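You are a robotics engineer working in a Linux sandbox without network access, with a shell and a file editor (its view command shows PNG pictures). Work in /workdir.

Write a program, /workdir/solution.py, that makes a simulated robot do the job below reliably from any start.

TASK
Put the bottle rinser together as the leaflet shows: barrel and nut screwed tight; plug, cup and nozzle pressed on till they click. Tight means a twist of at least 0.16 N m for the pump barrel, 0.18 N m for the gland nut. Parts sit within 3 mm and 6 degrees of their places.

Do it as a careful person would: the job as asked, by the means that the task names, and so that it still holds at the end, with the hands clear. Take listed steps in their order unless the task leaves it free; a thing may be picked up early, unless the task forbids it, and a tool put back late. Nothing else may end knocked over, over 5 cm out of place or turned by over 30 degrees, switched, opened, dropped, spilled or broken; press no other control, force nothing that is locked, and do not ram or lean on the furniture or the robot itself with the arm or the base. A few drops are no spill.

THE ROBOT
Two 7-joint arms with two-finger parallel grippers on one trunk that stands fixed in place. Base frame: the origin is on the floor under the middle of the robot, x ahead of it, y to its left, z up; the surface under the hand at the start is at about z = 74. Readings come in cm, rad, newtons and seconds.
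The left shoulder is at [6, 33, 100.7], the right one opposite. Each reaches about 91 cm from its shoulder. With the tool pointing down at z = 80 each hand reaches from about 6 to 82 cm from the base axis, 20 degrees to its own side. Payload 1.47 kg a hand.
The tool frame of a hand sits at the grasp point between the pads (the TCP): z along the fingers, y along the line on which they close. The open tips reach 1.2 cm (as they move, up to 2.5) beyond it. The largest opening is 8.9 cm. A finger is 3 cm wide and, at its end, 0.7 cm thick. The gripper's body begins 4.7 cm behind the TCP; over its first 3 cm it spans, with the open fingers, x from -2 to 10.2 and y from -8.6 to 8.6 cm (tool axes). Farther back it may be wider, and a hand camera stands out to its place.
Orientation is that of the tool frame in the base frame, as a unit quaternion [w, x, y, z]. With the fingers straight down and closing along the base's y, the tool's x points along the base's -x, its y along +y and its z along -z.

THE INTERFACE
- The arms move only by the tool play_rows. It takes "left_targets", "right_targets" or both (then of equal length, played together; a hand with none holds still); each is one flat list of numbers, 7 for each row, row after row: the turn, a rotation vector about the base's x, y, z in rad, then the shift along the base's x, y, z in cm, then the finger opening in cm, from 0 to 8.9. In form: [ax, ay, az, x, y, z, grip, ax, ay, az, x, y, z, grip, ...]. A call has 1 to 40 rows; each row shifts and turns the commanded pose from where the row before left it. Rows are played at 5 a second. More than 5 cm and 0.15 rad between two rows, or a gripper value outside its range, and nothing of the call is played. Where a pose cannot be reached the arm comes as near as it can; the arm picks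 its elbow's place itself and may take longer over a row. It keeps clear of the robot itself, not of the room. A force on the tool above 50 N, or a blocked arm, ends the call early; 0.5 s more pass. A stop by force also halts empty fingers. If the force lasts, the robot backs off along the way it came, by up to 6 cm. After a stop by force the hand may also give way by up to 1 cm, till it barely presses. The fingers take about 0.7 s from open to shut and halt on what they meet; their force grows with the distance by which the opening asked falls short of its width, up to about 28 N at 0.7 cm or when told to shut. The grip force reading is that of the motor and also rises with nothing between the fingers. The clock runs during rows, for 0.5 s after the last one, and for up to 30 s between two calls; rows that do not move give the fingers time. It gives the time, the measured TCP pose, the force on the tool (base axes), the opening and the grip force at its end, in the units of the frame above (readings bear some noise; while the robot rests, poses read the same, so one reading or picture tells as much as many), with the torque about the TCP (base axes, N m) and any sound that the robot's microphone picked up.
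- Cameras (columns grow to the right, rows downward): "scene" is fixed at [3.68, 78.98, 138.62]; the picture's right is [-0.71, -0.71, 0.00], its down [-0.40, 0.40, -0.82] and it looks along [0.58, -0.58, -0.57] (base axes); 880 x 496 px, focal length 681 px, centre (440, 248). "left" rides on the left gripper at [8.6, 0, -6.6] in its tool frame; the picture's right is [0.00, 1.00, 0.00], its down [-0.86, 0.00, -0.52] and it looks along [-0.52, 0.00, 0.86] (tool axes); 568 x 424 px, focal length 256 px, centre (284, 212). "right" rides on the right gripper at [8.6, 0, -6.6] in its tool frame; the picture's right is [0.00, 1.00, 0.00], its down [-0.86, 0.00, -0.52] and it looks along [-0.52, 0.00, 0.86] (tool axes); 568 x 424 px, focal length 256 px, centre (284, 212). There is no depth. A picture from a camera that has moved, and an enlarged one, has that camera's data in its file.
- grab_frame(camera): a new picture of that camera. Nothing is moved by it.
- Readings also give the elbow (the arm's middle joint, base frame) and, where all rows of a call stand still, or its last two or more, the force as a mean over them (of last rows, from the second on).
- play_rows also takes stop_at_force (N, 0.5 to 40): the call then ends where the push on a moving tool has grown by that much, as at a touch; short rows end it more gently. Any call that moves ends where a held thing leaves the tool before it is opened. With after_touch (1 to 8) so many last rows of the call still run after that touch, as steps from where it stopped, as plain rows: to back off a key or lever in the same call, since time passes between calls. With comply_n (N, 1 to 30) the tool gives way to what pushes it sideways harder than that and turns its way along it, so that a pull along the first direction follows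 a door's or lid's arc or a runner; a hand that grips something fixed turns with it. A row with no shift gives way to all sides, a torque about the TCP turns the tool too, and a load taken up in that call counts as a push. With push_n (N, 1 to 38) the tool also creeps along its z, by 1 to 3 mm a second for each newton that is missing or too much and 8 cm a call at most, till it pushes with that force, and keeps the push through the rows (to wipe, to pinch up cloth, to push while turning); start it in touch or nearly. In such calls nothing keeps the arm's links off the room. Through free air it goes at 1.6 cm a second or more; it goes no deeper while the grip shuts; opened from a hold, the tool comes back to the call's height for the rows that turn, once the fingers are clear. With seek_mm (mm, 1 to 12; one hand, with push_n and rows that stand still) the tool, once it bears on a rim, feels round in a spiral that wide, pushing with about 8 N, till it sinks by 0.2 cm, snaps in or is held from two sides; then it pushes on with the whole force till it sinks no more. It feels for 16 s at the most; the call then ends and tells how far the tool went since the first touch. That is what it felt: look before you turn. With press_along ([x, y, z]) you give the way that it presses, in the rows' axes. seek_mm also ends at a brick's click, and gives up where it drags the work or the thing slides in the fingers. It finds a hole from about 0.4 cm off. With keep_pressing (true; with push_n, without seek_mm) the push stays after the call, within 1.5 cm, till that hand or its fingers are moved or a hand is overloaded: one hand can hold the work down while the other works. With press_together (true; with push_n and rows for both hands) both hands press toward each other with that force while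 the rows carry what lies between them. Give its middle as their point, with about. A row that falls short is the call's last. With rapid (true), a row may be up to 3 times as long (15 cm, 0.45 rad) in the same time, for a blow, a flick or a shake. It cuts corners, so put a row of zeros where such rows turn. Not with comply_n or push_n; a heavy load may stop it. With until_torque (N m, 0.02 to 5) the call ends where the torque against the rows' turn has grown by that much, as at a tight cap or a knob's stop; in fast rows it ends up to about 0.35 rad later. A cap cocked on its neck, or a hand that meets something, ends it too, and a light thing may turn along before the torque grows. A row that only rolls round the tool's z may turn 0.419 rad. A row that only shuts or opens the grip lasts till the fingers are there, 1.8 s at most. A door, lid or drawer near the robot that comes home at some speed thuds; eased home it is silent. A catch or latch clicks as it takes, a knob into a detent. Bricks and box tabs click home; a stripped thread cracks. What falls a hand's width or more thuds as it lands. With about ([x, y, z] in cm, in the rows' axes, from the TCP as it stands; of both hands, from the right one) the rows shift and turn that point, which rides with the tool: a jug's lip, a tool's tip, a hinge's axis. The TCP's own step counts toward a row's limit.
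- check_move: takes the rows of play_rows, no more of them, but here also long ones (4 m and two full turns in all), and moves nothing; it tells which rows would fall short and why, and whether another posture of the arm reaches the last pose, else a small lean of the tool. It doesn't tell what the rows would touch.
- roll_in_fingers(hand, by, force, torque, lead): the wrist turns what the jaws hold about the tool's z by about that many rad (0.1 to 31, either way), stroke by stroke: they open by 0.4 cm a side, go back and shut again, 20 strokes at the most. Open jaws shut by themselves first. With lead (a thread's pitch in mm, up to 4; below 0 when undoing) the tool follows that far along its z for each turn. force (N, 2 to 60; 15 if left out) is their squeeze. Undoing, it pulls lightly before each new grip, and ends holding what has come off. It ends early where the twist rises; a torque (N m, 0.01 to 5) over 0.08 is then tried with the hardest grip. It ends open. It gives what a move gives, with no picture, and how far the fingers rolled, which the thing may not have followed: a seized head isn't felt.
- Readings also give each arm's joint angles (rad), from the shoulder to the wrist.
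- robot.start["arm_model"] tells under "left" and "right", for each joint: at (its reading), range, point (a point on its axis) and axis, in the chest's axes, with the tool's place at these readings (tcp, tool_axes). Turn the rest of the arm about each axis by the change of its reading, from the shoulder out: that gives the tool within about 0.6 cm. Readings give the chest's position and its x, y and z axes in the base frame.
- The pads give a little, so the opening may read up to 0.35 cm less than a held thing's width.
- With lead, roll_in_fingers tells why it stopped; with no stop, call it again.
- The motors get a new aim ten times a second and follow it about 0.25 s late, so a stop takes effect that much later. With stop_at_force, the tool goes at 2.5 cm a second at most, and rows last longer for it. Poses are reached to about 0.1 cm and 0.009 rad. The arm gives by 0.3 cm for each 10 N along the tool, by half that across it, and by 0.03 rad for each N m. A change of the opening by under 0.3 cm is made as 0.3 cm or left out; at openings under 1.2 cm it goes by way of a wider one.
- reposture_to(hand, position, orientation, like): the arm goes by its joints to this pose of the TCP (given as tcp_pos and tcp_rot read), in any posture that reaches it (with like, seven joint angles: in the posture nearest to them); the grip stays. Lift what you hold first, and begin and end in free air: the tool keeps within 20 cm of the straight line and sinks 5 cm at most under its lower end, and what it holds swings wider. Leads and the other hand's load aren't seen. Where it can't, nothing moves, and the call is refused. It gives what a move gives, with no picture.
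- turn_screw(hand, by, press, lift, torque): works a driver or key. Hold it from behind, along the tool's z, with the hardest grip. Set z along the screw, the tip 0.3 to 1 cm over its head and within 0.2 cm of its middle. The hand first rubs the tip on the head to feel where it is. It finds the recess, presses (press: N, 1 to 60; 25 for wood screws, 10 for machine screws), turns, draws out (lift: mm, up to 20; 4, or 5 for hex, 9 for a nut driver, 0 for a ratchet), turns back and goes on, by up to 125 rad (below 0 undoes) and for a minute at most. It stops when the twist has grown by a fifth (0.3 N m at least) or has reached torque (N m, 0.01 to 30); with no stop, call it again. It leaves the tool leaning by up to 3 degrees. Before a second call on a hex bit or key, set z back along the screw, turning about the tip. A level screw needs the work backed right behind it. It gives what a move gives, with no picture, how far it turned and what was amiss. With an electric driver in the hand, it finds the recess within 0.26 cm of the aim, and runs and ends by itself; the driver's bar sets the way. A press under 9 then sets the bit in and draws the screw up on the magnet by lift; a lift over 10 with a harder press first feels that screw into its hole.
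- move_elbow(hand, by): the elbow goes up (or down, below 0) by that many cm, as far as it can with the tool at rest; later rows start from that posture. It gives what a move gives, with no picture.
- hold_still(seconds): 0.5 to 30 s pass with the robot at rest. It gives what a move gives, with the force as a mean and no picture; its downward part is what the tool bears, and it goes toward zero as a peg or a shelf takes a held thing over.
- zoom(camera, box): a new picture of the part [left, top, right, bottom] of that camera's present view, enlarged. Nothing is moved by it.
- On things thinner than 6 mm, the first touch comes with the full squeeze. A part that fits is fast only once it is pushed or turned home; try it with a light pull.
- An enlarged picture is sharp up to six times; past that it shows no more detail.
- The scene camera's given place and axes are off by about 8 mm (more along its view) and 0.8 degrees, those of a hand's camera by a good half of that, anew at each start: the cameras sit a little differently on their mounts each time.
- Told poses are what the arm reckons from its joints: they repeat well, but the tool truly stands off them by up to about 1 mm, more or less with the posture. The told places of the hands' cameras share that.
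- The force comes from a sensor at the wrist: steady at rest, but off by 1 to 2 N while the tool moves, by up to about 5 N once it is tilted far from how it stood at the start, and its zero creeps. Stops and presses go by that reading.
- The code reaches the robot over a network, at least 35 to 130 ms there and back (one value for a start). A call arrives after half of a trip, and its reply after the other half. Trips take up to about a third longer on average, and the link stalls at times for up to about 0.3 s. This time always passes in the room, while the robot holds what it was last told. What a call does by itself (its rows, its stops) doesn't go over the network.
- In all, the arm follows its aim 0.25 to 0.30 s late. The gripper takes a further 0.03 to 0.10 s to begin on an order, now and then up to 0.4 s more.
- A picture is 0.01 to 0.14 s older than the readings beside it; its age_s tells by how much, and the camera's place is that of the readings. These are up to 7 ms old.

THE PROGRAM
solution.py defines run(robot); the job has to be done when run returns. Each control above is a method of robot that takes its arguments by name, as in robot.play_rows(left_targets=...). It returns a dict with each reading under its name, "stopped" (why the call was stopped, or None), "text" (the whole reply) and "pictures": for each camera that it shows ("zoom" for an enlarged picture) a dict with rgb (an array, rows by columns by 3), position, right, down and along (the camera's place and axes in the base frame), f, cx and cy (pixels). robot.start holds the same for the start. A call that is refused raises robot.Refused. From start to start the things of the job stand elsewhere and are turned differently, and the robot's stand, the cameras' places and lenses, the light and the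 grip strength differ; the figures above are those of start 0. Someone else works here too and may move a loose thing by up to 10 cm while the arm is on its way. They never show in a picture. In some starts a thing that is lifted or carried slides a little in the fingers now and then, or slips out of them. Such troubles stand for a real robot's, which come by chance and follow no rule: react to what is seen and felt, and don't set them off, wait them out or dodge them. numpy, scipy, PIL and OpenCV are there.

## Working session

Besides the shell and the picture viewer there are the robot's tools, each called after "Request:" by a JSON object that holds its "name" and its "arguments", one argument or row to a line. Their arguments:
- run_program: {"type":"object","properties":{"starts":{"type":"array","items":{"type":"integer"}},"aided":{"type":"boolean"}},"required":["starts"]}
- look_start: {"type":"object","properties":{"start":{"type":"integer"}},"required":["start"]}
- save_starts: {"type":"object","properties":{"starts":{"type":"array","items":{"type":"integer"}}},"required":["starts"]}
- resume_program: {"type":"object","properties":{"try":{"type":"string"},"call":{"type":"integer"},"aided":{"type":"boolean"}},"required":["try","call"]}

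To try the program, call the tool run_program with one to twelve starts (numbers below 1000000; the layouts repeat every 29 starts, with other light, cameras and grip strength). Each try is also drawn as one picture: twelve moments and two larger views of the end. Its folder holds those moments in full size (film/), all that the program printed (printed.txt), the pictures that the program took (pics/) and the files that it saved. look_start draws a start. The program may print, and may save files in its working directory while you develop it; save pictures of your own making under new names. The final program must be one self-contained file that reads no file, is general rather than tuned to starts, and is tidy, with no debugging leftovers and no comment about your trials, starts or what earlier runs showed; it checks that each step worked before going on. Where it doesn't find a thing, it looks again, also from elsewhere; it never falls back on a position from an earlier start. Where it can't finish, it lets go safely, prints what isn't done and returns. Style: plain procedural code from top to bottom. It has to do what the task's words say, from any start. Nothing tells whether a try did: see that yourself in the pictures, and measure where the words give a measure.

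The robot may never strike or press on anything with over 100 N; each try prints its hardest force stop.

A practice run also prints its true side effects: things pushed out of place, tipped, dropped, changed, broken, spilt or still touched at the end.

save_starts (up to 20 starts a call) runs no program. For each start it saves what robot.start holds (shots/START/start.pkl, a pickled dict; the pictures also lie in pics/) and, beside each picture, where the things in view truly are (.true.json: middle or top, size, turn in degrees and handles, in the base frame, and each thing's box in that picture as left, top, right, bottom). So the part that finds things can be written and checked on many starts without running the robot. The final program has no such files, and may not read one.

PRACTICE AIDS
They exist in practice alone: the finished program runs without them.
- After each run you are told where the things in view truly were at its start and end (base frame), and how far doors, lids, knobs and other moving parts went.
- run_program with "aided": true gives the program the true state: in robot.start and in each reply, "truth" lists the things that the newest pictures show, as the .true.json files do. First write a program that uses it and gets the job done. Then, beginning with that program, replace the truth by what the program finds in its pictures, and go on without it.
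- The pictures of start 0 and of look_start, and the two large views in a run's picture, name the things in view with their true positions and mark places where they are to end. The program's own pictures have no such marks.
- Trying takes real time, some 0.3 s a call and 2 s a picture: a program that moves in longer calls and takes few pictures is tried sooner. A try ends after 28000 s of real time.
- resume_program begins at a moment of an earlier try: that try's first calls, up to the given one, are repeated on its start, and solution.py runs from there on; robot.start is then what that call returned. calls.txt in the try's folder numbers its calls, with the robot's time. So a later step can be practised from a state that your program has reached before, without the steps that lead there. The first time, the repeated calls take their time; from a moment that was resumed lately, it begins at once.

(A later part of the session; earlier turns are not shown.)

Request:
{"name": "run_program", "arguments": {
  "starts": [116,117,118,119,120,121,122,123,124,125]
}}

```text
start 116: the program ran to its end; ended at 1282 s after 855 calls; force stops 0; side effects: none; picture: runs/067_start116/film.png
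truly, at the start (base frame, cm): rinser bowl middle [59.6, 23.6, 77.0], turned -3.0 degrees; strainer ring middle [51.6, 49.2, 76.2], turned -166.0 degrees; seal ring middle [49.5, 39.2, 75.2], turned 151.0 degrees; valve ball middle [50.3, -6.5, 75.7], turned 16.0 degrees; spring middle [50.8, 1.6, 77.2], turned 90.0 degrees; plunger middle [72.9, -3.1, 79.7], turned 92.0 degrees; guide bush middle [50.4, 6.7, 76.1], turned 131.0 degrees; drip grid middle [66.2, 48.6, 76.2], turned 96.0 degrees; drain plug middle [49.4, -12.5, 76.2], turned 104.0 degrees; pump barrel middle [66.8, 9.0, 78.7], turned -173.0 degrees; gland nut middle [65.2, -18.5, 74.8], turned -101.0 degrees; bottle cup middle [75.4, -15.1, 76.8], turned -84.0 degrees; spray nozzle middle [59.9, -20.1, 75.3], turned -49.0 degrees; pump board middle [62.9, -3.6, 75.2], turned -88.0 degrees
truly, at the end (base frame, cm): rinser bowl middle [35.0, -0.5, 77.0], turned -35.0 degrees; strainer ring middle [34.9, -0.5, 76.0], turned 90.0 degrees; seal ring middle [35.0, -0.5, 75.6], turned 105.0 degrees; valve ball middle [34.9, -0.6, 77.5], turned 41.0 degrees; spring middle [34.9, -0.5, 79.4], turned 57.0 degrees; plunger middle [35.0, -0.5, 86.4], turned 49.0 degrees; guide bush middle [34.9, -0.6, 83.9], turned 83.0 degrees; drip grid middle [34.9, -0.5, 80.7], turned 117.0 degrees; drain plug middle [37.9, -5.0, 76.0], turned -165.0 degrees; pump barrel middle [35.0, -0.5, 79.7], turned 136.0 degrees; gland nut middle [35.0, -0.5, 83.3], turned -133.0 degrees; bottle cup middle [35.0, -0.5, 88.3], turned -47.0 degrees; spray nozzle middle [35.0, -0.5, 91.5], turned 2.0 degrees; muslin middle [35.0, -48.3, 75.9], its own corners [[25.5, -52.3, 74.1], [29.8, -45.0, 74.1], [40.3, -45.8, 74.1], [34.4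, -55.4, 74.2]], 23% lying open; blue glass cloth middle [52.6, -50.7, 76.0], its own corners [[52.3, -51.0, 74.1], [57.0, -39.0, 75.8], [57.8, -43.5, 77.1], [42.7, -56.3, 74.1]], 22% lying open; grid board middle [61.7, 48.1, 74.8], turned -84.0 degrees
The rinser is together.

start 117: the program ran to its end; ended at 1353 s after 906 calls; force stops 0; side effects: none; picture: runs/067_start117/film.png
truly, at the start (base frame, cm): rinser bowl middle [68.4, 14.3, 77.0], turned -89.0 degrees; strainer ring middle [45.8, 46.2, 75.2], turned -173.0 degrees; seal ring middle [50.6, 35.6, 75.2], turned -99.0 degrees; valve ball middle [65.7, -5.9, 75.7], turned 95.0 degrees; spring middle [58.0, -13.6, 77.2], turned 60.0 degrees; plunger middle [73.5, -9.0, 79.7], turned 90.0 degrees; guide bush middle [60.1, -18.8, 76.1], turned 101.0 degrees; drip grid middle [64.0, 51.4, 76.2], turned -17.0 degrees; drain plug middle [59.4, -9.0, 76.2], turned 40.0 degrees; pump barrel middle [72.0, -2.8, 78.7], turned 148.0 degrees; gland nut middle [62.0, -25.3, 74.8], turned -148.0 degrees; bottle cup middle [72.8, -20.2, 76.8], turned -95.0 degrees; spray nozzle middle [57.9, -2.2, 76.3], turned -18.0 degrees; pump board middle [63.5, -9.0, 75.2], turned -90.0 degrees; grid board middle [64.0, 41.5, 74.8], turned -90.0 degrees; muslin middle [35.0, -53.3, 75.9], its own corners [[25.5, -57.3, 74.1], [29.8, -50.0, 74.1], [40.3, -50.8, 74.1], [34.4, -60.4, 74.2]], 23% lying open
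truly, at the end (base frame, cm): rinser bowl middle [35.8, 8.7, 77.0], turned -109.0 degrees; strainer ring middle [35.8, 8.6, 76.0], turned 86.0 degrees; seal ring middle [35.8, 8.7, 75.6], turned -107.0 degrees; valve ball middle [35.8, 8.7, 77.5], turned 125.0 degrees; spring middle [35.8, 8.7, 79.4], turned 81.0 degrees; plunger middle [35.8, 8.7, 86.5], turned 145.0 degrees; guide bush middle [35.8, 8.7, 84.3], turned 137.0 degrees; drip grid middle [64.0, 51.4, 76.2], turned -17.0 degrees; drain plug middle [32.3, 4.6, 76.0], turned 62.0 degrees; pump barrel middle [35.8, 8.7, 79.7], turned -123.0 degrees; gland nut middle [62.0, -25.3, 74.8], turned -148.0 degrees; bottle cup middle [72.8, -20.2, 76.8], turned -95.0 degrees; spray nozzle middle [57.9, -2.2, 76.3], turned -18.0 degrees; muslin middle [35.0, -53.3, 75.9], its own corners [[25.5, -57.3, 74.1], [29.8, -50.0, 74.1], [40.3, -50.8, 74.1], [34.4, -60.4, 74.2]], 23% lying open; blue glass cloth middle [52.6, -55.7, 76.0], its own corners [[52.3, -56.0, 74.1], [57.0, -44.0, 75.8], [57.8, -48.5, 77.1], [42.7, -61.3, 74.1]], 22% lying open; grid board middle [64.0, 41.5, 74.8], turned -90.0 degrees
the left hand was stopped: stopped in row 5 (left hand): the held thing left the tool; the commanded pose is now the measured one
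the bush doesn't sit right
the bush is nowhere to be seen
Not fitted: bush, nut, grid, cup, nozzle

start 118: the program ran to its end; ended at 1341 s after 943 calls; force stops 0; side effects: none; picture: runs/067_start118/film.png
truly, at the start (base frame, cm): rinser bowl middle [64.0, 6.6, 77.0], turned -2.0 degrees; strainer ring middle [42.9, 37.5, 75.7], turned -111.0 degrees; seal ring middle [51.3, 28.1, 75.2], turned 173.0 degrees; valve ball middle [56.5, -10.7, 75.7], turned 95.0 degrees; spring middle [61.1, -21.4, 77.2], turned -90.0 degrees; plunger middle [73.5, -19.0, 79.7], turned 90.0 degrees; guide bush middle [53.1, -36.0, 75.1], turned 170.0 degrees; drip grid middle [63.9, 29.1, 76.2], turned 87.0 degrees; drain plug middle [46.9, -16.6, 74.9], turned 108.0 degrees; pump barrel middle [69.4, -8.3, 78.7], turned 121.0 degrees; gland nut middle [54.0, -27.9, 75.9], turned 92.0 degrees; bottle cup middle [67.4, -27.2, 76.8], turned -91.0 degrees; spray nozzle middle [65.2, -35.5, 75.3], turned 155.0 degrees; pump board middle [63.5, -19.0, 75.2], turned -90.0 degrees; muslin middle [35.0, -63.3, 75.9], its own corners [[25.5, -67.3, 74.1], [29.8, -60.0, 74.1], [40.3, -60.8, 74.1], [34.4, -70.4, 74.2]], 23% lying open; blue glass cloth middle [52.6, -65.7, 76.0], its own corners [[52.3, -66.0, 74.1], [57.0, -54.0, 75.8], [57.8, -58.5, 77.1], [42.7, -71.3, 74.1]], 22% lying open
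truly, at the end (base frame, cm): rinser bowl middle [36.5, 1.3, 77.0], turned -56.0 degrees; strainer ring middle [36.5, 1.4, 76.0], turned 140.0 degrees; seal ring middle [36.5, 1.3, 75.6], turned 114.0 degrees; valve ball middle [36.4, 1.4, 77.5], turned 121.0 degrees; spring middle [36.5, 1.3, 79.4], turned -78.0 degrees; plunger middle [36.5, 1.3, 86.4], turned 103.0 degrees; guide bush middle [36.5, 1.3, 83.9], turned -172.0 degrees; drip grid middle [36.4, 1.3, 80.7], turned 144.0 degrees; drain plug middle [37.6, -4.0, 76.1], turned 50.0 degrees; pump barrel middle [36.5, 1.3, 79.7], turned 99.0 degrees; gland nut middle [36.5, 1.3, 83.3], turned 101.0 degrees; bottle cup middle [36.5, 1.3, 88.3], turned -44.0 degrees; spray nozzle middle [36.5, 1.3, 91.4], turned -141.0 degrees; muslin middle [35.0, -63.3, 75.9], its own corners [[25.5, -67.3, 74.1], [29.8, -60.0, 74.1], [40.3, -60.8, 74.1], [34.4, -70.4, 74.2]], 23% lying open; blue glass cloth middle [52.6, -65.7, 76.0], its own corners [[52.3, -66.0, 74.1], [57.0, -54.0, 75.8], [57.8, -58.5, 77.1], [42.7, -71.3, 74.1]], 22% lying open; grid board middle [59.4, 29.3, 74.8], turned -93.0 degrees
the left hand was stopped: stopped in row 6 (left hand): the held thing left the tool; the commanded pose is now the measured one
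the right arm finds no way to a good posture
the left hand was stopped: stopped in row 7 (left hand): the held thing left the tool; the commanded pose is now the measured one
The rinser is together.

start 119: the program ran to its end; ended at 1549 s after 1033 calls; force stops 0; side effects: none; picture: runs/067_start119/film.png
truly, at the start (base frame, cm): rinser bowl middle [64.7, 12.3, 77.0], turned 89.0 degrees; strainer ring middle [48.8, 38.3, 76.0], turned -164.0 degrees; seal ring middle [55.9, 48.2, 74.9], turned 104.0 degrees; valve ball middle [64.8, -17.1, 75.7], turned -144.0 degrees; spring middle [50.9, -30.2, 76.2], turned 72.0 degrees; plunger middle [73.5, -14.0, 79.7], turned 90.0 degrees; guide bush middle [64.1, -3.4, 76.1], turned 110.0 degrees; drip grid middle [68.5, 36.5, 76.2], turned 90.0 degrees; drain plug middle [56.3, -4.6, 76.2], turned -129.0 degrees; pump barrel middle [81.0, 2.8, 75.7], turned -2.0 degrees; gland nut middle [58.3, -27.4, 75.5], turned 18.0 degrees; bottle cup middle [80.7, -22.3, 75.8], turned 143.0 degrees; spray nozzle middle [53.5, -10.7, 76.3], turned 50.0 degrees; pump board middle [63.5, -14.0, 75.2], turned -90.0 degrees; grid board middle [64.0, 36.5, 74.8], turned -90.0 degrees; blue glass cloth middle [52.5, -60.7, 76.0], its own corners [[52.3, -61.0, 74.1], [56.9, -49.0, 75.8], [57.7, -53.5, 77.1], [42.7, -66.3, 74.1]], 22% lying open
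truly, at the end (base frame, cm): rinser bowl middle [34.0, 2.8, 77.0], turned 32.0 degrees; strainer ring middle [34.1, 2.9, 76.0], turned 79.0 degrees; seal ring middle [34.1, 2.9, 75.6], turned 32.0 degrees; valve ball middle [34.1, 2.8, 77.5], turned -133.0 degrees; plunger middle [34.1, 2.9, 86.4], turned 97.0 degrees; guide bush middle [34.0, 2.9, 83.9], turned 104.0 degrees; drip grid middle [33.9, 2.9, 80.7], turned -11.0 degrees; drain plug middle [39.3, 3.8, 76.1], turned -159.0 degrees; pump barrel middle [34.0, 2.8, 79.7], turned 103.0 degrees; gland nut middle [34.0, 2.8, 83.3], turned 88.0 degrees; bottle cup middle [34.1, 2.9, 88.3], turned 74.0 degrees; spray nozzle middle [34.1, 2.9, 91.4], turned 94.0 degrees; muslin middle [35.0, -58.3, 75.9], its own corners [[25.5, -62.3, 74.1], [29.8, -55.0, 74.1], [40.3, -55.9, 74.1], [34.4, -65.4, 74.2]], 23% lying open; blue glass cloth middle [52.5, -60.7, 76.0], its own corners [[52.3, -61.0, 74.1], [56.9, -49.0, 75.8], [57.7, -53.5, 77.1], [42.7, -66.3, 74.1]], 22% lying open; grid board middle [64.0, 36.5, 74.8], turned -90.0 degrees
the plug is no longer where it was
The rinser is together.

start 120: the program ran to its end; ended at 1263 s after 882 calls; force stops 0; side effects: none; picture: runs/067_start120/film.png
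truly, at the start (base frame, cm): rinser bowl middle [55.1, 4.3, 77.0], turned -93.0 degrees; strainer ring middle [48.4, 43.9, 75.7], turned 147.0 degrees; seal ring middle [50.4, 27.1, 75.2], turned -151.0 degrees; valve ball middle [50.2, -26.1, 75.7], turned -141.0 degrees; spring middle [50.6, -19.9, 77.2], turned 161.0 degrees; plunger middle [73.3, -19.8, 79.7], turned 91.0 degrees; guide bush middle [59.1, -8.9, 76.1], turned -23.0 degrees; drip grid middle [68.5, 31.5, 76.2], turned 90.0 degrees; drain plug middle [61.4, -14.9, 76.2], turned 11.0 degrees; pump barrel middle [76.1, -7.9, 78.7], turned -120.0 degrees; gland nut middle [56.9, -27.4, 75.8], turned -88.0 degrees; bottle cup middle [74.5, -30.8, 76.8], turned 54.0 degrees; spray nozzle middle [54.3, -16.2, 76.3], turned -96.0 degrees; grid board middle [64.0, 31.5, 74.8], turned -90.0 degrees; pump board middle [63.3, -19.9, 75.2], turned -89.0 degrees
truly, at the end (base frame, cm): rinser bowl middle [36.6, 0.3, 77.0], turned -113.0 degrees; strainer ring middle [36.7, 0.2, 76.0], turned 100.0 degrees; seal ring middle [36.7, 0.2, 75.6], turned 73.0 degrees; spring middle [36.6, 0.3, 79.4], turned 165.0 degrees; plunger middle [36.6, 0.3, 86.4], turned 101.0 degrees; guide bush middle [36.6, 0.2, 83.9], turned -16.0 degrees; drip grid middle [36.6, 0.2, 80.7], turned -32.0 degrees; drain plug middle [32.9, -3.6, 76.0], turned 39.0 degrees; pump barrel middle [36.6, 0.3, 79.7], turned -78.0 degrees; gland nut middle [36.6, 0.3, 83.3], turned -64.0 degrees; bottle cup middle [36.6, 0.3, 88.3], turned 101.0 degrees; spray nozzle middle [36.6, 0.3, 91.4], turned -71.0 degrees; muslin middle [35.0, -63.3, 75.9], its own corners [[25.5, -67.3, 74.1], [29.8, -60.0, 74.1], [40.3, -60.8, 74.1], [34.4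, -70.4, 74.2]], 23% lying open; blue glass cloth middle [52.6, -65.7, 76.0], its own corners [[52.3, -66.0, 74.1], [57.0, -54.0, 75.8], [57.8, -58.5, 77.1], [42.7, -71.3, 74.1]], 22% lying open
The rinser is together.

start 121: the program ran to its end; ended at 1304 s after 880 calls; force stops 0; side effects: none; picture: runs/067_start121/film.png
truly, at the start (base frame, cm): rinser bowl middle [64.8, 18.3, 77.0], turned -91.0 degrees; strainer ring middle [46.9, 55.0, 75.2], turned -173.0 degrees; seal ring middle [55.5, 40.1, 75.2], turned -140.0 degrees; valve ball middle [50.3, -13.2, 75.7], turned 136.0 degrees; spring middle [58.8, -2.0, 77.2], turned -148.0 degrees; plunger middle [74.1, -8.7, 79.7], turned 90.0 degrees; guide bush middle [61.2, -9.4, 76.1], turned -13.0 degrees; drip grid middle [68.5, 42.5, 76.2], turned 89.0 degrees; drain plug middle [55.1, -10.4, 76.2], turned -24.0 degrees; pump barrel middle [52.1, 9.8, 75.7], turned -179.0 degrees; gland nut middle [64.2, -17.2, 75.8], turned 90.0 degrees; bottle cup middle [68.9, 0.6, 76.8], turned 72.0 degrees; spray nozzle middle [63.8, -23.7, 75.3], turned -164.0 degrees; pump board middle [64.1, -8.7, 75.2], turned -90.0 degrees; grid board middle [64.0, 42.6, 74.8], turned -91.0 degrees
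truly, at the end (base frame, cm): rinser bowl middle [34.6, -0.1, 77.0], turned -122.0 degrees; strainer ring middle [34.5, -0.1, 76.0], turned 67.0 degrees; seal ring middle [34.5, -0.2, 75.6], turned 161.0 degrees; valve ball middle [34.5, -0.1, 77.5], turned 180.0 degrees; spring middle [34.5, -0.1, 79.5], turned -123.0 degrees; plunger middle [34.6, -0.1, 86.5], turned 114.0 degrees; guide bush middle [34.5, -0.1, 83.9], turned 16.0 degrees; drip grid middle [34.5, 0.0, 80.7], turned 110.0 degrees; drain plug middle [30.2, -3.2, 76.0], turned -17.0 degrees; pump barrel middle [34.6, -0.1, 79.7], turned -150.0 degrees; gland nut middle [34.6, -0.1, 83.3], turned 114.0 degrees; bottle cup middle [34.6, -0.1, 88.3], turned 50.0 degrees; spray nozzle middle [34.6, -0.1, 91.5], turned -180.0 degrees; muslin middle [35.0, -53.3, 75.9], its own corners [[25.5, -57.3, 74.1], [29.8, -50.0, 74.1], [40.3, -50.8, 74.1], [34.4, -60.4, 74.2]], 23% lying open; blue glass cloth middle [52.6, -55.7, 76.0], its own corners [[52.3, -56.0, 74.1], [57.0, -44.0, 75.8], [57.8, -48.5, 77.1], [42.7, -61.3, 74.1]], 22% lying open; grid board middle [64.0, 42.6, 74.8], turned -91.0 degrees
The rinser is together.

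start 122: the program ran to its end; ended at 1411 s after 911 calls; force stops 0; side effects: none; picture: runs/067_start122/film.png
truly, at the start (base frame, cm): rinser bowl middle [71.9, 7.5, 77.0], turned -87.0 degrees; strainer ring middle [54.4, 40.9, 76.2], turned -6.0 degrees; seal ring middle [67.4, 20.8, 74.9], turned -99.0 degrees; valve ball middle [63.1, -30.7, 75.7], turned -95.0 degrees; spring middle [58.7, -14.8, 77.2], turned 66.0 degrees; plunger middle [78.7, -19.6, 79.7], turned 87.0 degrees; guide bush middle [69.2, -14.8, 76.1], turned 91.0 degrees; drip grid middle [71.4, 36.6, 76.2], turned 158.0 degrees; drain plug middle [63.2, -26.9, 76.2], turned -150.0 degrees; pump barrel middle [65.6, -2.6, 75.7], turned -180.0 degrees; gland nut middle [54.7, -8.9, 75.6], turned -129.0 degrees; bottle cup middle [76.3, -29.2, 76.8], turned -138.0 degrees; spray nozzle middle [59.8, -23.1, 76.3], turned 100.0 degrees; pump board middle [68.7, -19.1, 75.2], turned -93.0 degrees
truly, at the end (base frame, cm): rinser bowl middle [36.3, 0.0, 77.0], turned -102.0 degrees; strainer ring middle [36.2, 0.0, 76.0], turned -82.0 degrees; seal ring middle [36.2, -0.1, 75.6], turned -94.0 degrees; valve ball middle [36.3, 0.0, 77.5], turned 150.0 degrees; spring middle [36.2, -0.1, 79.4], turned 109.0 degrees; guide bush middle [36.3, -0.1, 83.9], turned 136.0 degrees; drip grid middle [71.4, 36.6, 76.2], turned 158.0 degrees; drain plug middle [33.2, -4.5, 76.0], turned -96.0 degrees; pump barrel middle [36.3, 0.0, 79.7], turned -95.0 degrees; gland nut middle [35.9, 5.9, 76.9], turned -156.0 degrees; bottle cup middle [76.3, -29.2, 76.8], turned -138.0 degrees; spray nozzle middle [59.8, -23.1, 76.3], turned 100.0 degrees; muslin middle [40.0,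 -63.3, 75.9], its own corners [[30.5, -67.3, 74.1], [34.8, -60.0, 74.1], [45.3, -60.8, 74.1], [39.4, -70.4, 74.2]], 23% lying open; blue glass cloth middle [57.6, -65.7, 76.0], its own corners [[57.3, -66.0, 74.1], [62.0, -54.0, 75.8], [62.8, -58.5, 77.1], [47.7, -71.3, 74.1]], 22% lying open
the nut is not held as it should be
the nut is not on its thread
the fingers can't get at the nut
the fingers can't get at the nut
the fingers can't get at the nut
the fingers can't get at the nut
the fingers can't get at the nut
the fingers can't get at the nut
the fingers can't get at the nut
the fingers can't get at the nut
Not fitted: nut, grid, cup, nozzle

start 123: the program ran to its end; ended at 1599 s after 1156 calls; force stops 0; side effects: none; picture: runs/067_start123/film.png
truly, at the start (base frame, cm): rinser bowl middle [66.4, 16.5, 77.0], turned -4.0 degrees; strainer ring middle [50.1, 39.9, 75.2], turned -14.0 degrees; seal ring middle [62.7, 30.5, 75.0], turned -153.0 degrees; valve ball middle [56.6, -1.4, 75.7], turned 18.0 degrees; spring middle [65.9, -25.0, 76.2], turned 17.0 degrees; plunger middle [78.5, -9.0, 79.7], turned 90.0 degrees; guide bush middle [53.4, -18.8, 75.5], turned 100.0 degrees; drip grid middle [69.6, 45.2, 76.2], turned -89.0 degrees; drain plug middle [61.8, -12.5, 76.2], turned 103.0 degrees; pump barrel middle [75.9, 0.1, 78.7], turned 169.0 degrees; gland nut middle [65.9, 0.1, 75.8], turned 79.0 degrees; bottle cup middle [76.4, -17.5, 76.8], turned -45.0 degrees; spray nozzle middle [63.4, -7.2, 76.3], turned 27.0 degrees; pump board middle [68.5, -9.0, 75.2], turned -90.0 degrees; grid board middle [68.1, 42.4, 74.8], turned -87.0 degrees
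truly, at the end (base frame, cm): rinser bowl middle [36.3, 0.0, 77.0], turned -49.0 degrees; strainer ring middle [36.4, 0.1, 76.0], turned -116.0 degrees; seal ring middle [36.4, 0.0, 75.6], turned 173.0 degrees; valve ball middle [36.4, 0.0, 77.5], turned 0.0 degrees; spring middle [36.4, 0.0, 79.4], turned 15.0 degrees; plunger middle [36.4, 0.0, 86.4], turned 99.0 degrees; guide bush middle [36.3, 0.0, 83.9], turned 52.0 degrees; drip grid middle [36.3, 0.0, 80.7], turned -74.0 degrees; drain plug middle [38.1, -5.1, 76.0], turned -169.0 degrees; pump barrel middle [36.3, 0.0, 79.7], turned 159.0 degrees; gland nut middle [36.3, 0.0, 83.3], turned 12.0 degrees; bottle cup middle [36.4, 0.0, 88.3], turned -9.0 degrees; spray nozzle middle [36.4, 0.0, 91.5], turned 53.0 degrees; muslin middle [40.0, -53.3, 75.9], its own corners [[30.5, -57.3, 74.1], [34.8, -50.0, 74.1], [45.3, -50.9, 74.1], [39.4, -60.4, 74.2]], 23% lying open; blue glass cloth middle [57.5, -55.7, 76.0], its own corners [[57.3, -56.0, 74.1], [61.9, -44.0, 75.8], [62.7, -48.5, 77.1], [47.7, -61.3, 74.1]], 22% lying open
the bowl is no longer where it was
The rinser is together.

start 124: the program ran to its end; ended at 1332 s after 855 calls; force stops 0; side effects: none; picture: runs/067_start124/film.png
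truly, at the start (base frame, cm): rinser bowl middle [69.0, 19.4, 77.0], turned 86.0 degrees; strainer ring middle [43.5, 51.3, 75.2], turned 67.0 degrees; seal ring middle [48.7, 43.3, 74.9], turned 100.0 degrees; valve ball middle [50.7, -10.4, 75.7], turned -87.0 degrees; spring middle [47.2, 6.2, 75.0], turned 94.0 degrees; plunger middle [73.5, -4.0, 79.7], turned 90.0 degrees; guide bush middle [53.0, -19.0, 75.1], turned -19.0 degrees; drip grid middle [64.1, 42.6, 76.2], turned 87.0 degrees; drain plug middle [59.3, 6.7, 76.2], turned -4.0 degrees; pump barrel middle [68.9, 4.8, 78.7], turned 11.0 degrees; gland nut middle [57.5, 1.0, 75.8], turned -21.0 degrees; bottle cup middle [66.5, -14.2, 76.8], turned -57.0 degrees; spray nozzle middle [64.9, -4.6, 76.3], turned -6.0 degrees; pump board middle [63.5, -4.0, 75.2], turned -90.0 degrees; muslin middle [35.0, -48.3, 75.9], its own corners [[25.5, -52.3, 74.1], [29.8, -45.0, 74.1], [40.3, -45.8, 74.1], [34.4, -55.4, 74.2]], 23% lying open; blue glass cloth middle [52.6, -50.7, 76.0], its own corners [[52.3, -51.0, 74.1], [57.0, -39.0, 75.8], [57.8, -43.5, 77.1], [42.7, -56.3, 74.1]], 22% lying open
truly, at the end (base frame, cm): rinser bowl middle [34.7, -6.5, 77.0], turned -57.0 degrees; strainer ring middle [34.7, -6.4, 76.0], turned 164.0 degrees; seal ring middle [34.6, -6.5, 75.6], turned -117.0 degrees; valve ball middle [34.7, -6.5, 77.5], turned -91.0 degrees; spring middle [34.7, -6.4, 79.4], turned -14.0 degrees; plunger middle [34.7, -6.5, 86.4], turned 65.0 degrees; guide bush middle [34.7, -6.5, 83.9], turned -24.0 degrees; drip grid middle [34.7, -6.5, 80.7], turned 70.0 degrees; drain plug middle [35.7, -11.8, 76.1], turned 116.0 degrees; pump barrel middle [34.7, -6.5, 79.7], turned -171.0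 degrees; gland nut middle [34.7, -6.5, 83.3], turned -46.0 degrees; bottle cup middle [34.7, -6.5, 88.3], turned -18.0 degrees; spray nozzle middle [34.8, -6.5, 91.4], turned 23.0 degrees; muslin middle [35.0, -48.3, 75.9], its own corners [[25.5, -52.3, 74.1], [29.8, -45.0, 74.1], [40.3, -45.8, 74.1], [34.4, -55.4, 74.2]], 23% lying open; blue glass cloth middle [52.6, -50.7, 76.0], its own corners [[52.3, -51.0, 74.1], [57.0, -39.0, 75.8], [57.8, -43.5, 77.1], [42.7, -56.3, 74.1]], 22% lying open; grid board middle [64.0, 46.5, 74.8], turned -90.0 degrees
the strainer is no longer where it was
The rinser is together.

start 125: the program ran to its end; ended at 1345 s after 919 calls; force stops 0; side effects: none; picture: runs/067_start125/film.png
truly, at the start (base frame, cm): rinser bowl middle [65.2, 21.9, 77.0], turned 178.0 degrees; strainer ring middle [53.9, 58.1, 76.2], turned 9.0 degrees; seal ring middle [48.6, 39.9, 75.0], turned 15.0 degrees; valve ball middle [53.2, 0.8, 75.7], turned 69.0 degrees; spring middle [63.7, -14.9, 77.2], turned -22.0 degrees; plunger middle [73.5, -4.0, 79.7], turned 90.0 degrees; guide bush middle [58.7, 3.2, 76.1], turned 34.0 degrees; drip grid middle [67.7, 48.2, 76.2], turned 93.0 degrees; drain plug middle [49.9, -3.5, 76.2], turned 58.0 degrees; pump barrel middle [70.7, 1.9, 78.7], turned 17.0 degrees; gland nut middle [53.4, -19.8, 74.8], turned 144.0 degrees; bottle cup middle [70.3, -20.1, 75.8], turned -47.0 degrees; spray nozzle middle [60.2, -19.7, 75.3], turned -129.0 degrees; pump board middle [63.5, -4.0, 75.2], turned -90.0 degrees
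truly, at the end (base frame, cm): rinser bowl middle [34.7, 1.4, 77.0], turned 151.0 degrees; strainer ring middle [34.7, 1.3, 76.0], turned -115.0 degrees; seal ring middle [34.7, 1.5, 75.6], turned 20.0 degrees; valve ball middle [34.6, 1.3, 77.5], turned 29.0 degrees; spring middle [34.7, 1.4, 79.4], turned 7.0 degrees; plunger middle [34.7, 1.4, 86.4], turned 113.0 degrees; guide bush middle [34.7, 1.4, 83.9], turned 37.0 degrees; drip grid middle [34.7, 1.6, 80.7], turned 108.0 degrees; drain plug middle [31.3, 5.6, 76.1], turned 52.0 degrees; pump barrel middle [34.7, 1.4, 79.7], turned -31.0 degrees; gland nut middle [34.7, 1.4, 83.3], turned 154.0 degrees; bottle cup middle [34.7, 1.4, 88.3], turned -52.0 degrees; spray nozzle middle [34.7, 1.4, 91.4], turned -97.0 degrees; muslin middle [35.0, -48.3, 75.9], its own corners [[25.5, -52.3, 74.1], [29.8, -45.0, 74.1], [40.3, -45.9, 74.1], [34.4, -55.4, 74.2]], 23% lying open; blue glass cloth middle [52.5, -50.7, 76.0], its own corners [[52.3, -51.0, 74.1], [56.9, -39.0, 75.8], [57.7, -43.5, 77.1], [42.7, -56.3, 74.1]], 22% lying open; grid board middle [63.2, 47.9, 74.8], turned -87.0 degrees
the fingers did not close on the seal
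The rinser is together.
```

```bash
cd /workdir && ls runs/067_start117 | head; ls runs/067_start117/pics | tail -60 | tr '\n' ' '; tail -120 runs/067_start117/calls.txt | tr '\n' ';'; cat tmp/sheet.py
```

```text
calls.txt
film
film.png
pics
printed.txt
solution.py
885_zoom.json 885_zoom.png 886_zoom.json 886_zoom.png 887_zoom.json 887_zoom.png 888_zoom.json 888_zoom.png 891_zoom.json 891_zoom.png 892_zoom.json 892_zoom.png 893_zoom.json 893_zoom.png 894_zoom.json 894_zoom.png 898_zoom.json 898_zoom.png 899_zoom.json 899_zoom.png 900_zoom.json 900_zoom.png 901_zoom.json 901_zoom.png 904_zoom.json 904_zoom.png 905_zoom.json 905_zoom.png 906_zoom.json 906_zoom.png 907_zoom.json 907_zoom.png 910_zoom.json 910_zoom.png 913_zoom.json 913_zoom.png 920_zoom.json 920_zoom.png 923_zoom.json 923_zoom.png 927_zoom.json 927_zoom.png 931_zoom.json 931_zoom.png 936_zoom.json 936_zoom.png 939_zoom.json 939_zoom.png 943_zoom.json 943_zoom.png 946_zoom.json 946_zoom.png 949_zoom.json 949_zoom.png 952_zoom.json 952_zoom.png 955_zoom.json 955_zoom.png 959_zoom.json 959_zoom.png 787 1168.5 s hold_still;788 1168.6 s zoom;789 1180.0 s play_rows;790 1186.3 s play_rows;791 1187.4 s play_rows;792 1188.5 s hold_still;793 1188.6 s zoom;794 1192.3 s play_rows;795 1193.4 s hold_still;796 1193.5 s zoom;797 1195.6 s play_rows;798 1196.7 s hold_still;799 1196.8 s zoom;800 1200.3 s play_rows;801 1201.4 s hold_still;802 1201.5 s zoom;803 1203.7 s play_rows;804 1209.9 s play_rows;805 1211.0 s hold_still;806 1211.1 s zoom;807 1214.6 s play_rows;808 1215.5 s play_rows;809 1216.6 s hold_still;810 1216.7 s zoom;811 1221.9 s play_rows;812 1225.2 s play_rows;813 1226.1 s play_rows;814 1227.2 s hold_still;815 1227.3 s zoom;816 1228.2 s play_rows;817 1231.3 s play_rows;818 1232.4 s hold_still;819 1232.5 s zoom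;820 1235.8 s play_rows;821 1236.9 s hold_still;822 1237.0 s zoom;823 1237.1 s zoom;824 1237.2 s zoom;825 1237.4 s zoom;826 1239.6 s play_rows;827 1240.8 s hold_still;828 1240.8 s zoom;829 1241.0 s zoom;830 1241.1 s zoom;831 1241.2 s zoom;832 1243.5 s play_rows;833 1244.6 s hold_still;834 1244.7 s zoom;835 1244.8 s zoom;836 1244.9 s zoom;837 1245.0 s zoom;838 1248.8 s play_rows;839 1253.3 s play_rows;840 1254.4 s hold_still;841 1254.5 s zoom;842 1254.6 s zoom;843 1254.7 s zoom;844 1254.8 s zoom;845 1257.1 s play_rows;846 1258.2 s hold_still;847 1258.3 s zoom;848 1258.4 s zoom;849 1258.5 s zoom;850 1258.6 s zoom;851 1261.8 s play_rows;852 1262.9 s hold_still;853 1263.0 s zoom;854 1266.5 s play_rows;855 1267.6 s hold_still;856 1267.7 s zoom;857 1279.4 s play_rows;858 1284.5 s play_rows;859 1287.8 s play_rows;860 1288.7 s play_rows;861 1289.8 s hold_still;862 1289.9 s zoom;863 1293.0 s play_rows;864 1294.1 s hold_still;865 1294.2 s zoom;866 1295.9 s play_rows;867 1297.3 s play_rows;868 1298.4 s hold_still;869 1298.5 s zoom;870 1301.6 s play_rows;871 1302.4 s play_rows;872 1303.5 s hold_still;873 1303.6 s zoom;874 1304.7 s play_rows;875 1310.5 s play_rows;876 1311.6 s play_rows;877 1312.7 s hold_still;878 1312.8 s zoom;879 1316.5 s play_rows;880 1317.6 s hold_still;881 1317.7 s zoom;882 1319.2 s play_rows;883 1321.6 s play_rows;884 1322.7 s hold_still;885 1323.0 s zoom;886 1326.7 s play_rows;887 1327.8 s hold_still;888 1327.9 s zoom;889 1329.8 s play_rows;890 1330.8 s hold_still;891 1331.0 s zoom;892 1334.2 s play_rows;893 1335.3 s hold_still;894 1335.4 s zoom;895 1337.1 s play_rows;896 1338.2 s hold_still;897 1338.3 s zoom;898 1341.8 s play_rows;899 1342.9 s play_rows;900 1344.0 s hold_still;901 1344.1 s zoom;902 1345.7 s hold_still;903 1346.6 s play_rows;904 1347.5 s play_rows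;905 1348.6 s play_rows;906 1353.1 s play_rows;import sys; exec(open('/workdir/dev/lib.py').read())
run,a,b=sys.argv[1],int(sys.argv[2]),int(sys.argv[3]); 
Z=[(n,f) for n,f in zoom_files(run).items() if a<=n<=b]
if len(sys.argv)>4: Z=Z[::int(sys.argv[4])]
Z=Z[:30]; c=6; r=(len(Z)+c-1)//c; S=np.zeros((r*238,c*318,3),np.uint8)
for k,(n,f) in enumerate(Z):
    im=np.array(Image.open(f+'.png').convert('RGB').resize((318,238))); cv2.putText(im,str(n),(4,18),0,0.6,(255,255,0),2)
    S[k//c*238:k//c*238+238,k%c*318:k%c*318+318]=im
Image.fromarray(S).save('/workdir/tmp/a.png')
```

```bash
cd /workdir && cat src/f_look.py
```

```text
# ---------------------------------------------------------------- looking round

def close_up(hand, name, pose, spare=0.8):
    return zoom_on(hand, middle_of(name, pose), 1.1 * size_of(name) + spare)


def wide_view(hand):
    """The camera's whole view, put together from four enlarged quarters."""
    half = rig.picture_size[hand] / 2
    boxes = [np.r_[half * corner, half * corner + half] for corner in ((0, 0), (1, 0), (0, 1), (1, 1))]
    tiles = [view_of(hand, call("zoom", camera=hand, box=box.tolist())["pictures"]["zoom"])
             for box in boxes]
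    tiles[0].rgb = np.vstack([np.hstack([tile.rgb for tile in tiles[k:k + 2]]) for k in (0, 2)])
    return tiles[0]


def survey():
    """Views of the whole table, each time from another line."""
    x, height = ((57, 26), (42, 30), (61, 27))[rig.surveys % 3]
    rig.surveys += 1
    views = []
    for hand, stops in (("left", (44, 22, 0)), ("right", (-2, -24))):
        for y in stops:
            look_from(hand, pointing_down([x, y, TABLE + height], SIDE[hand] * np.pi / 2))
            views.append(wide_view(hand))
    return views


def look_pose(hand, point, yaw, pitches, distance):
    """A pose in free air that points the camera at the point, as (price, tool, joints), or None."""
    for price, pitch in enumerate(pitches):
        tool = pointing_down((0, 0, 0), yaw, pitch)
        camera = tool @ rig.mount[hand]
        tool = shifted(tool, point - distance * camera[:3, 2] - camera[:3, 3])
        lift = max(rise_needed(carry(tool, hand_points(OPEN)[::5]), 2), TABLE + 15 - tool[2, 3], 0)
        tool = shifted(tool, lift * UP)
        joints = posture_for(hand, tool) if lift < 9 else None
        if joints is not None and joints[5] > 0.2:
            return 0.2 * price + 0.03 * lift + effort(hand, tool) + awkwardness(joints), tool, joints
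    return None


def hidden_share(name, pose, eye):
    points = points_of(name, pose)
    return behind_parts(things(name), points[::len(points) // 40 + 1], eye).mean()


def two_looks(name, pose, distance=25):
    """A hand and two poses of it that show the part freely from two sides."""
    pairs, middle = [], middle_of(name, pose)
    for hand in HANDS:
        looks = []
        for yaw in YAWS[::2] + rig.chance.uniform(0, 0.5) if SIDE[hand] * middle[1] > -18 else ():
            if look := look_pose(hand, middle, yaw, (0, 0.25, -0.25, -0.45), distance):
                price, tool, joints = look
                price += 2 * hidden_share(name, pose, (tool @ rig.mount[hand])[:3, 3])
                looks.append((price, yaw, joints[6], tool))
        for first, second in permutations(looks, 2):
            turning = abs(first[2] - joints_of(hand)[6]) + abs(second[2] - first[2]) + abs(second[2])
            price = first[0] + second[0] + np.cos(first[1] - second[1]) ** 2 + 0.04 * turning
            pairs.append((price, hand, (first[3], second[3])))
    if not pairs:
        raise Trouble(f"no hand can look at the {name}")
    return min(pairs, key=lambda pair: pair[0])[1:]


def look_from(hand, tool):
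    if abs(joints_of(hand)[0]) > 2.5:
        if rig.working not in (None, hand):
            park(rig.working)
        park(hand)
    travel(hand, tool, OPEN)
    rest(hand)


def taken_by_other(name, pose, claimed):
    """Whether a sighting is only another part, whose place is known."""
    middle = middle_of(name, pose)
    return any(np.linalg.norm(middle - middle_of(other, place)) < max(1.2, 0.4 * size_of(other))
               for other, place in claimed if other not in (name, "bowl"))


def find_parts(views):
    """Notes where the parts that aren't fitted lie, and other places where they might."""
    wanted = [name for name in COLOURS if name not in rig.fitted and name != "bowl"]
    before, rig.loose = rig.loose, {name: pose for name, pose in rig.loose.items() if name == "bowl"}
    rig.guesses = {name: [] for name in COLOURS}
    for names in ([name for name in wanted if name != "ball"], {"ball"} & set(wanted)):
        found = [(score * (1.4 if np.linalg.norm((pose - before.get(name, 0))[:2, 3]) < 1.5 else 1),
                  name, pose) for name in names for score, pose in locate(name, views)]
        for score, name, pose in sorted(found, key=lambda sighting: -sighting[0]):
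            if name not in rig.loose and not taken_by_other(name, pose, things()):
                rig.loose[name] = pose
            else:
                rig.guesses[name].append(pose)


def find_bowl(views):
    """The bowl's pose from the outline of its colour."""
    sightings = sightings_of("bowl", views)
    if not sightings:
        raise Trouble("the bowl is not in sight")
    return frame([*sightings[0][1][:2], TABLE])


def take_stock():
    """Looks over the whole table, and into the bowl, for the loose parts."""
    views = survey()
    if "bowl" in rig.fitted:
        hand, tools = two_looks("bowl", rig.bowl, 22)
        for tool in tools:
            look_from(hand, tool)
            views.append(see_bowl(hand))
    else:
        rig.loose["bowl"] = fit("bowl", find_bowl(views), views, (0.6, 0.3, 0.12), (1, 1) + (1e-4,) * 4)
    find_parts(views)


def tell_from_nozzle(found, views):
    """The plug looks much like the nozzle; a place is left to the one that fits it better."""
    rivals = locate("nozzle", views)
    for score, pose in found:
        same = [rival for rival in rivals if taken_by_other("plug", pose, [("nozzle", rival[1])])]
        if score > 0.3 and same and same[0][0] > score:
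            rig.loose["nozzle"] = same[0][1]
        elif score > 0.3 and taken_by_other("plug", pose, [t for t in things() if t[0] == "nozzle"]):
            del rig.loose["nozzle"]


def neighbours_of(name, pose):
    """The other loose parts within a finger's length of this place."""
    middle = middle_of(name, pose)
    return [other for other, place in rig.loose.items() if other != name
            and np.linalg.norm(middle_of(other, place) - middle) < 3 + size_of(name) + size_of(other)]


def look_closely(name, guess):
    """Two close views of a place; gives them if they show the part, and notes its pose."""
    enough = 0.5 if name == "spring" else 0.3
    for _ in range(2):
        try:
            hand, tools = two_looks(name, guess)
        except Trouble:
            return None
        views = []
        for tool in tools:
            look_from(hand, tool)
            views.append(close_up(hand, name, guess, 2.2))
        found = locate(name, views)
        if name == "plug":
            tell_from_nozzle(found, views)
        if name == "barrel":
            pose = fit(name, guess, views, (0.25, 0.12, 0.06), SETTLED if tilt_of(guess) < 0.02 else FREE)
            score = min(agreement(name, pose, view) for view in views)
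            found += [(score, pose)] * (score > 0.45)
        found = [(score, pose) for score, pose in found if not taken_by_other(name, pose, things())]
        if not found:
            return None
        for score, pose in found:
            if np.linalg.norm(middle_of(name, pose) - middle_of(name, guess)) < 2.2 and score > enough:
                rig.loose[name] = pose
                return views
        guess = found[0][1]
    return None


def doubt(name):
    """After repeated mishaps: looks whether the part's neighbours, or the part, are elsewhere."""
    noted = rig.loose[name]
    for other in neighbours_of(name, noted):
        if other in rig.loose:
            look_closely(other, rig.loose[other])
    if rig.mishaps > 3 and any(look_closely(name, guess) for guess in rig.guesses[name][:2]):
        rig.guesses[name] = [noted]


def seek(name):
    """Close views of a loose part, wherever it has got to.

    The spring glitters as the ball does, so its place has to be known before the ball is sought.
    """
    for surveys_left in (3, 2, 1, 0):
        if name == "ball":
            seek("spring")
        guesses = [rig.loose[name]] if name in rig.loose else []
        for guess in guesses + (rig.guesses[name][:2] if surveys_left < 3 else []):
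            if views := look_closely(name, guess):
                return views
        if surveys_left:
            take_stock()
    raise Lost(f"the {name} is nowhere to be seen")


def see_bowl(hand):
    """Refits the bowl to a new picture from where the hand is."""
    others = things("bowl") + ([(rig.held[hand][0], held_pose(hand))] if rig.held[hand] else [])
    view = close_up(hand, "bowl", rig.bowl, 0)
    bowl = fit("bowl", rig.bowl, [view], (0.4, 0.2, 0.1, 0.05), UPRIGHT, others=others)
    if agreement("bowl", bowl, view, others) < 0.25:
        wide = zoom_on(hand, rig.bowl[:3, 3], 40)
        bowl = fit("bowl", find_bowl([wide]), [wide], (0.8, 0.4, 0.2, 0.1), UPRIGHT)
        if agreement("bowl", bowl, wide) < 0.25 or np.linalg.norm(bowl - rig.bowl) > 12:
            raise Trouble("the bowl is not where it was")
    rig.bowl = frame([*bowl[:2, 3], TABLE])
    return view


# ---------------------------------------------------------------- calibrating the hand cameras

def calibration_views(hand, bowl, count):
    middle, looks = middle_of("bowl", bowl), []
    for index, yaw in enumerate(YAWS):
        pitches = ((0, -0.25, -0.45), (-0.25, 0, -0.45), (0.3, 0, -0.25))[index % 3]
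        if look := look_pose(hand, middle, yaw, pitches, (24, 31)[index % 2]):
            looks.append(look)
    looks.sort(key=lambda look: look[2][6] * np.sign(-joints_of(hand)[6] or 1))
    if len(looks) < 3:
        raise Trouble(f"the {hand} hand can't look at the bowl")
    views = []
    for index in np.unique(np.linspace(0, len(looks) - 1, count).round().astype(int)):
        look_from(hand, looks[index][1])
        views.append(close_up(hand, "bowl", bowl, 1.5))
    return views


def remount(hand, mount, views):
    rig.mount[hand] = mount
    for view in views:
        view.camera = view.tool @ rig.mount[view.hand]


def calibrate(hand, bowl, count):
    """Finds how the camera truly sits on the hand from views of the bowl; gives the bowl's pose."""
    views, mount = calibration_views(hand, bowl, count), rig.mount[hand]
    slopes, places = [[0, 0, 0, 0, 0, 3], *(0.03 * np.eye(6)[:3])], [3 * TABLE, 0, 0, 0]
    for view in views:
        for _, middle, _, _ in sightings_of("bowl", [view])[:1]:
            alone = fit("bowl", pose_from("bowl", middle, UP), [view], (0.5, 0.25, 0.1), UPRIGHT)
            slopes += np.c_[-view.camera[:3, :3], np.eye(3)].tolist()
            places += alone[:3, 3].tolist()
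    rough = np.linalg.lstsq(np.array(slopes), np.array(places), rcond=None)[0]
    total = np.r_[rough[:3], 0, 0, 0, rough[3:] - [*rough[3:5], TABLE]]
    slack = np.array([0.6, 0.6, 0.6, 0.01, 0.01, 0.01, 1, 1, 0.02])
    for reach in np.repeat([0.5, 0.25, 0.12, 0.06, 0.05], 2):
        remount(hand, mount @ nudge(total[:6]), views)
        bowl = frame([*rough[3:5], TABLE] + total[6:])
        matches = []
        for view in views:
            points, directions = edges_in(view, "bowl", bowl)
            ways, misses, strengths = match_edges(view, points, directions, reach)
            matches.append((np.c_[-motion_slopes(points, ways, view.camera), ways], misses, strengths))
        total += robust_step(*map(np.concatenate, zip(*matches)), reach, slack, total)
    if min(agreement("bowl", bowl, view) for view in views) < 0.35:
        rig.mount[hand] = mount
        raise Trouble(f"the {hand} camera's views of the bowl don't agree")
    return bowl
```

```bash
cd /workdir && sed -n 655,760p runs/067_start117/calls.txt | tr '\n' ';'; python3 tmp/sheet.py 067_start117 660 800; cp tmp/a.png tmp/a117.png
```

```text
655 991.3 s play_rows;656 992.7 s play_rows;657 997.2 s play_rows;658 1001.1 s play_rows;659 1002.0 s play_rows;660 1003.1 s hold_still;661 1003.2 s zoom;662 1003.3 s zoom;663 1006.4 s play_rows;664 1007.5 s hold_still;665 1007.6 s zoom;666 1007.8 s zoom;667 1009.6 s hold_still;668 1010.5 s play_rows;669 1011.4 s play_rows;670 1015.0 s play_rows;671 1016.1 s hold_still;672 1016.2 s zoom;673 1019.9 s play_rows;674 1021.0 s hold_still;675 1021.1 s zoom;676 1025.8 s play_rows;677 1026.9 s hold_still;678 1027.0 s zoom;679 1027.2 s zoom;680 1027.2 s zoom;681 1027.4 s zoom;682 1030.5 s play_rows;683 1031.6 s hold_still;684 1031.7 s zoom;685 1031.8 s zoom;686 1031.9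 s zoom;687 1032.0 s zoom;688 1034.6 s play_rows;689 1035.7 s hold_still;690 1035.8 s zoom;691 1035.9 s zoom;692 1036.0 s zoom;693 1036.1 s zoom;694 1040.6 s play_rows;695 1044.9 s play_rows;696 1046.0 s hold_still;697 1046.1 s zoom;698 1046.2 s zoom;699 1046.3 s zoom;700 1046.4 s zoom;701 1048.7 s play_rows;702 1049.8 s hold_still;703 1049.9 s zoom;704 1050.0 s zoom;705 1050.1 s zoom;706 1050.2 s zoom;707 1054.1 s play_rows;708 1055.1 s play_rows;709 1056.2 s hold_still;710 1056.3 s zoom;711 1059.5 s play_rows;712 1060.6 s hold_still;713 1060.7 s zoom;714 1077.7 s play_rows;715 1078.8 s hold_still;716 1078.8 s zoom;717 1082.5 s play_rows;718 1083.7 s hold_still;719 1083.8 s zoom;720 1086.8 s play_rows;721 1087.8 s hold_still;722 1087.9 s zoom;723 1091.4 s play_rows;724 1092.5 s hold_still;725 1092.6 s zoom;726 1096.5 s play_rows;727 1097.6 s hold_still;728 1097.7 s zoom;729 1101.4 s play_rows;730 1102.5 s hold_still;731 1102.6 s zoom;732 1104.5 s play_rows;733 1105.6 s hold_still;734 1105.7 s zoom;735 1109.6 s play_rows;736 1110.7 s hold_still;737 1110.8 s zoom;738 1112.7 s play_rows;739 1113.8 s hold_still;740 1113.9 s zoom;741 1117.3 s play_rows;742 1118.4 s hold_still;743 1118.5 s zoom;744 1120.5 s play_rows;745 1121.7 s hold_still;746 1121.8 s zoom;747 1125.8 s play_rows;748 1126.9 s hold_still;749 1127.0 s zoom;750 1132.7 s play_rows;751 1135.5 s play_rows;752 1136.6 s hold_still;753 1136.7 s zoom;754 1136.8 s zoom;755 1136.9 s zoom;756 1137.0 s zoom;757 1139.3 s play_rows;758 1140.4 s hold_still;759 1140.5 s zoom;760 1140.6 s zoom;
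```

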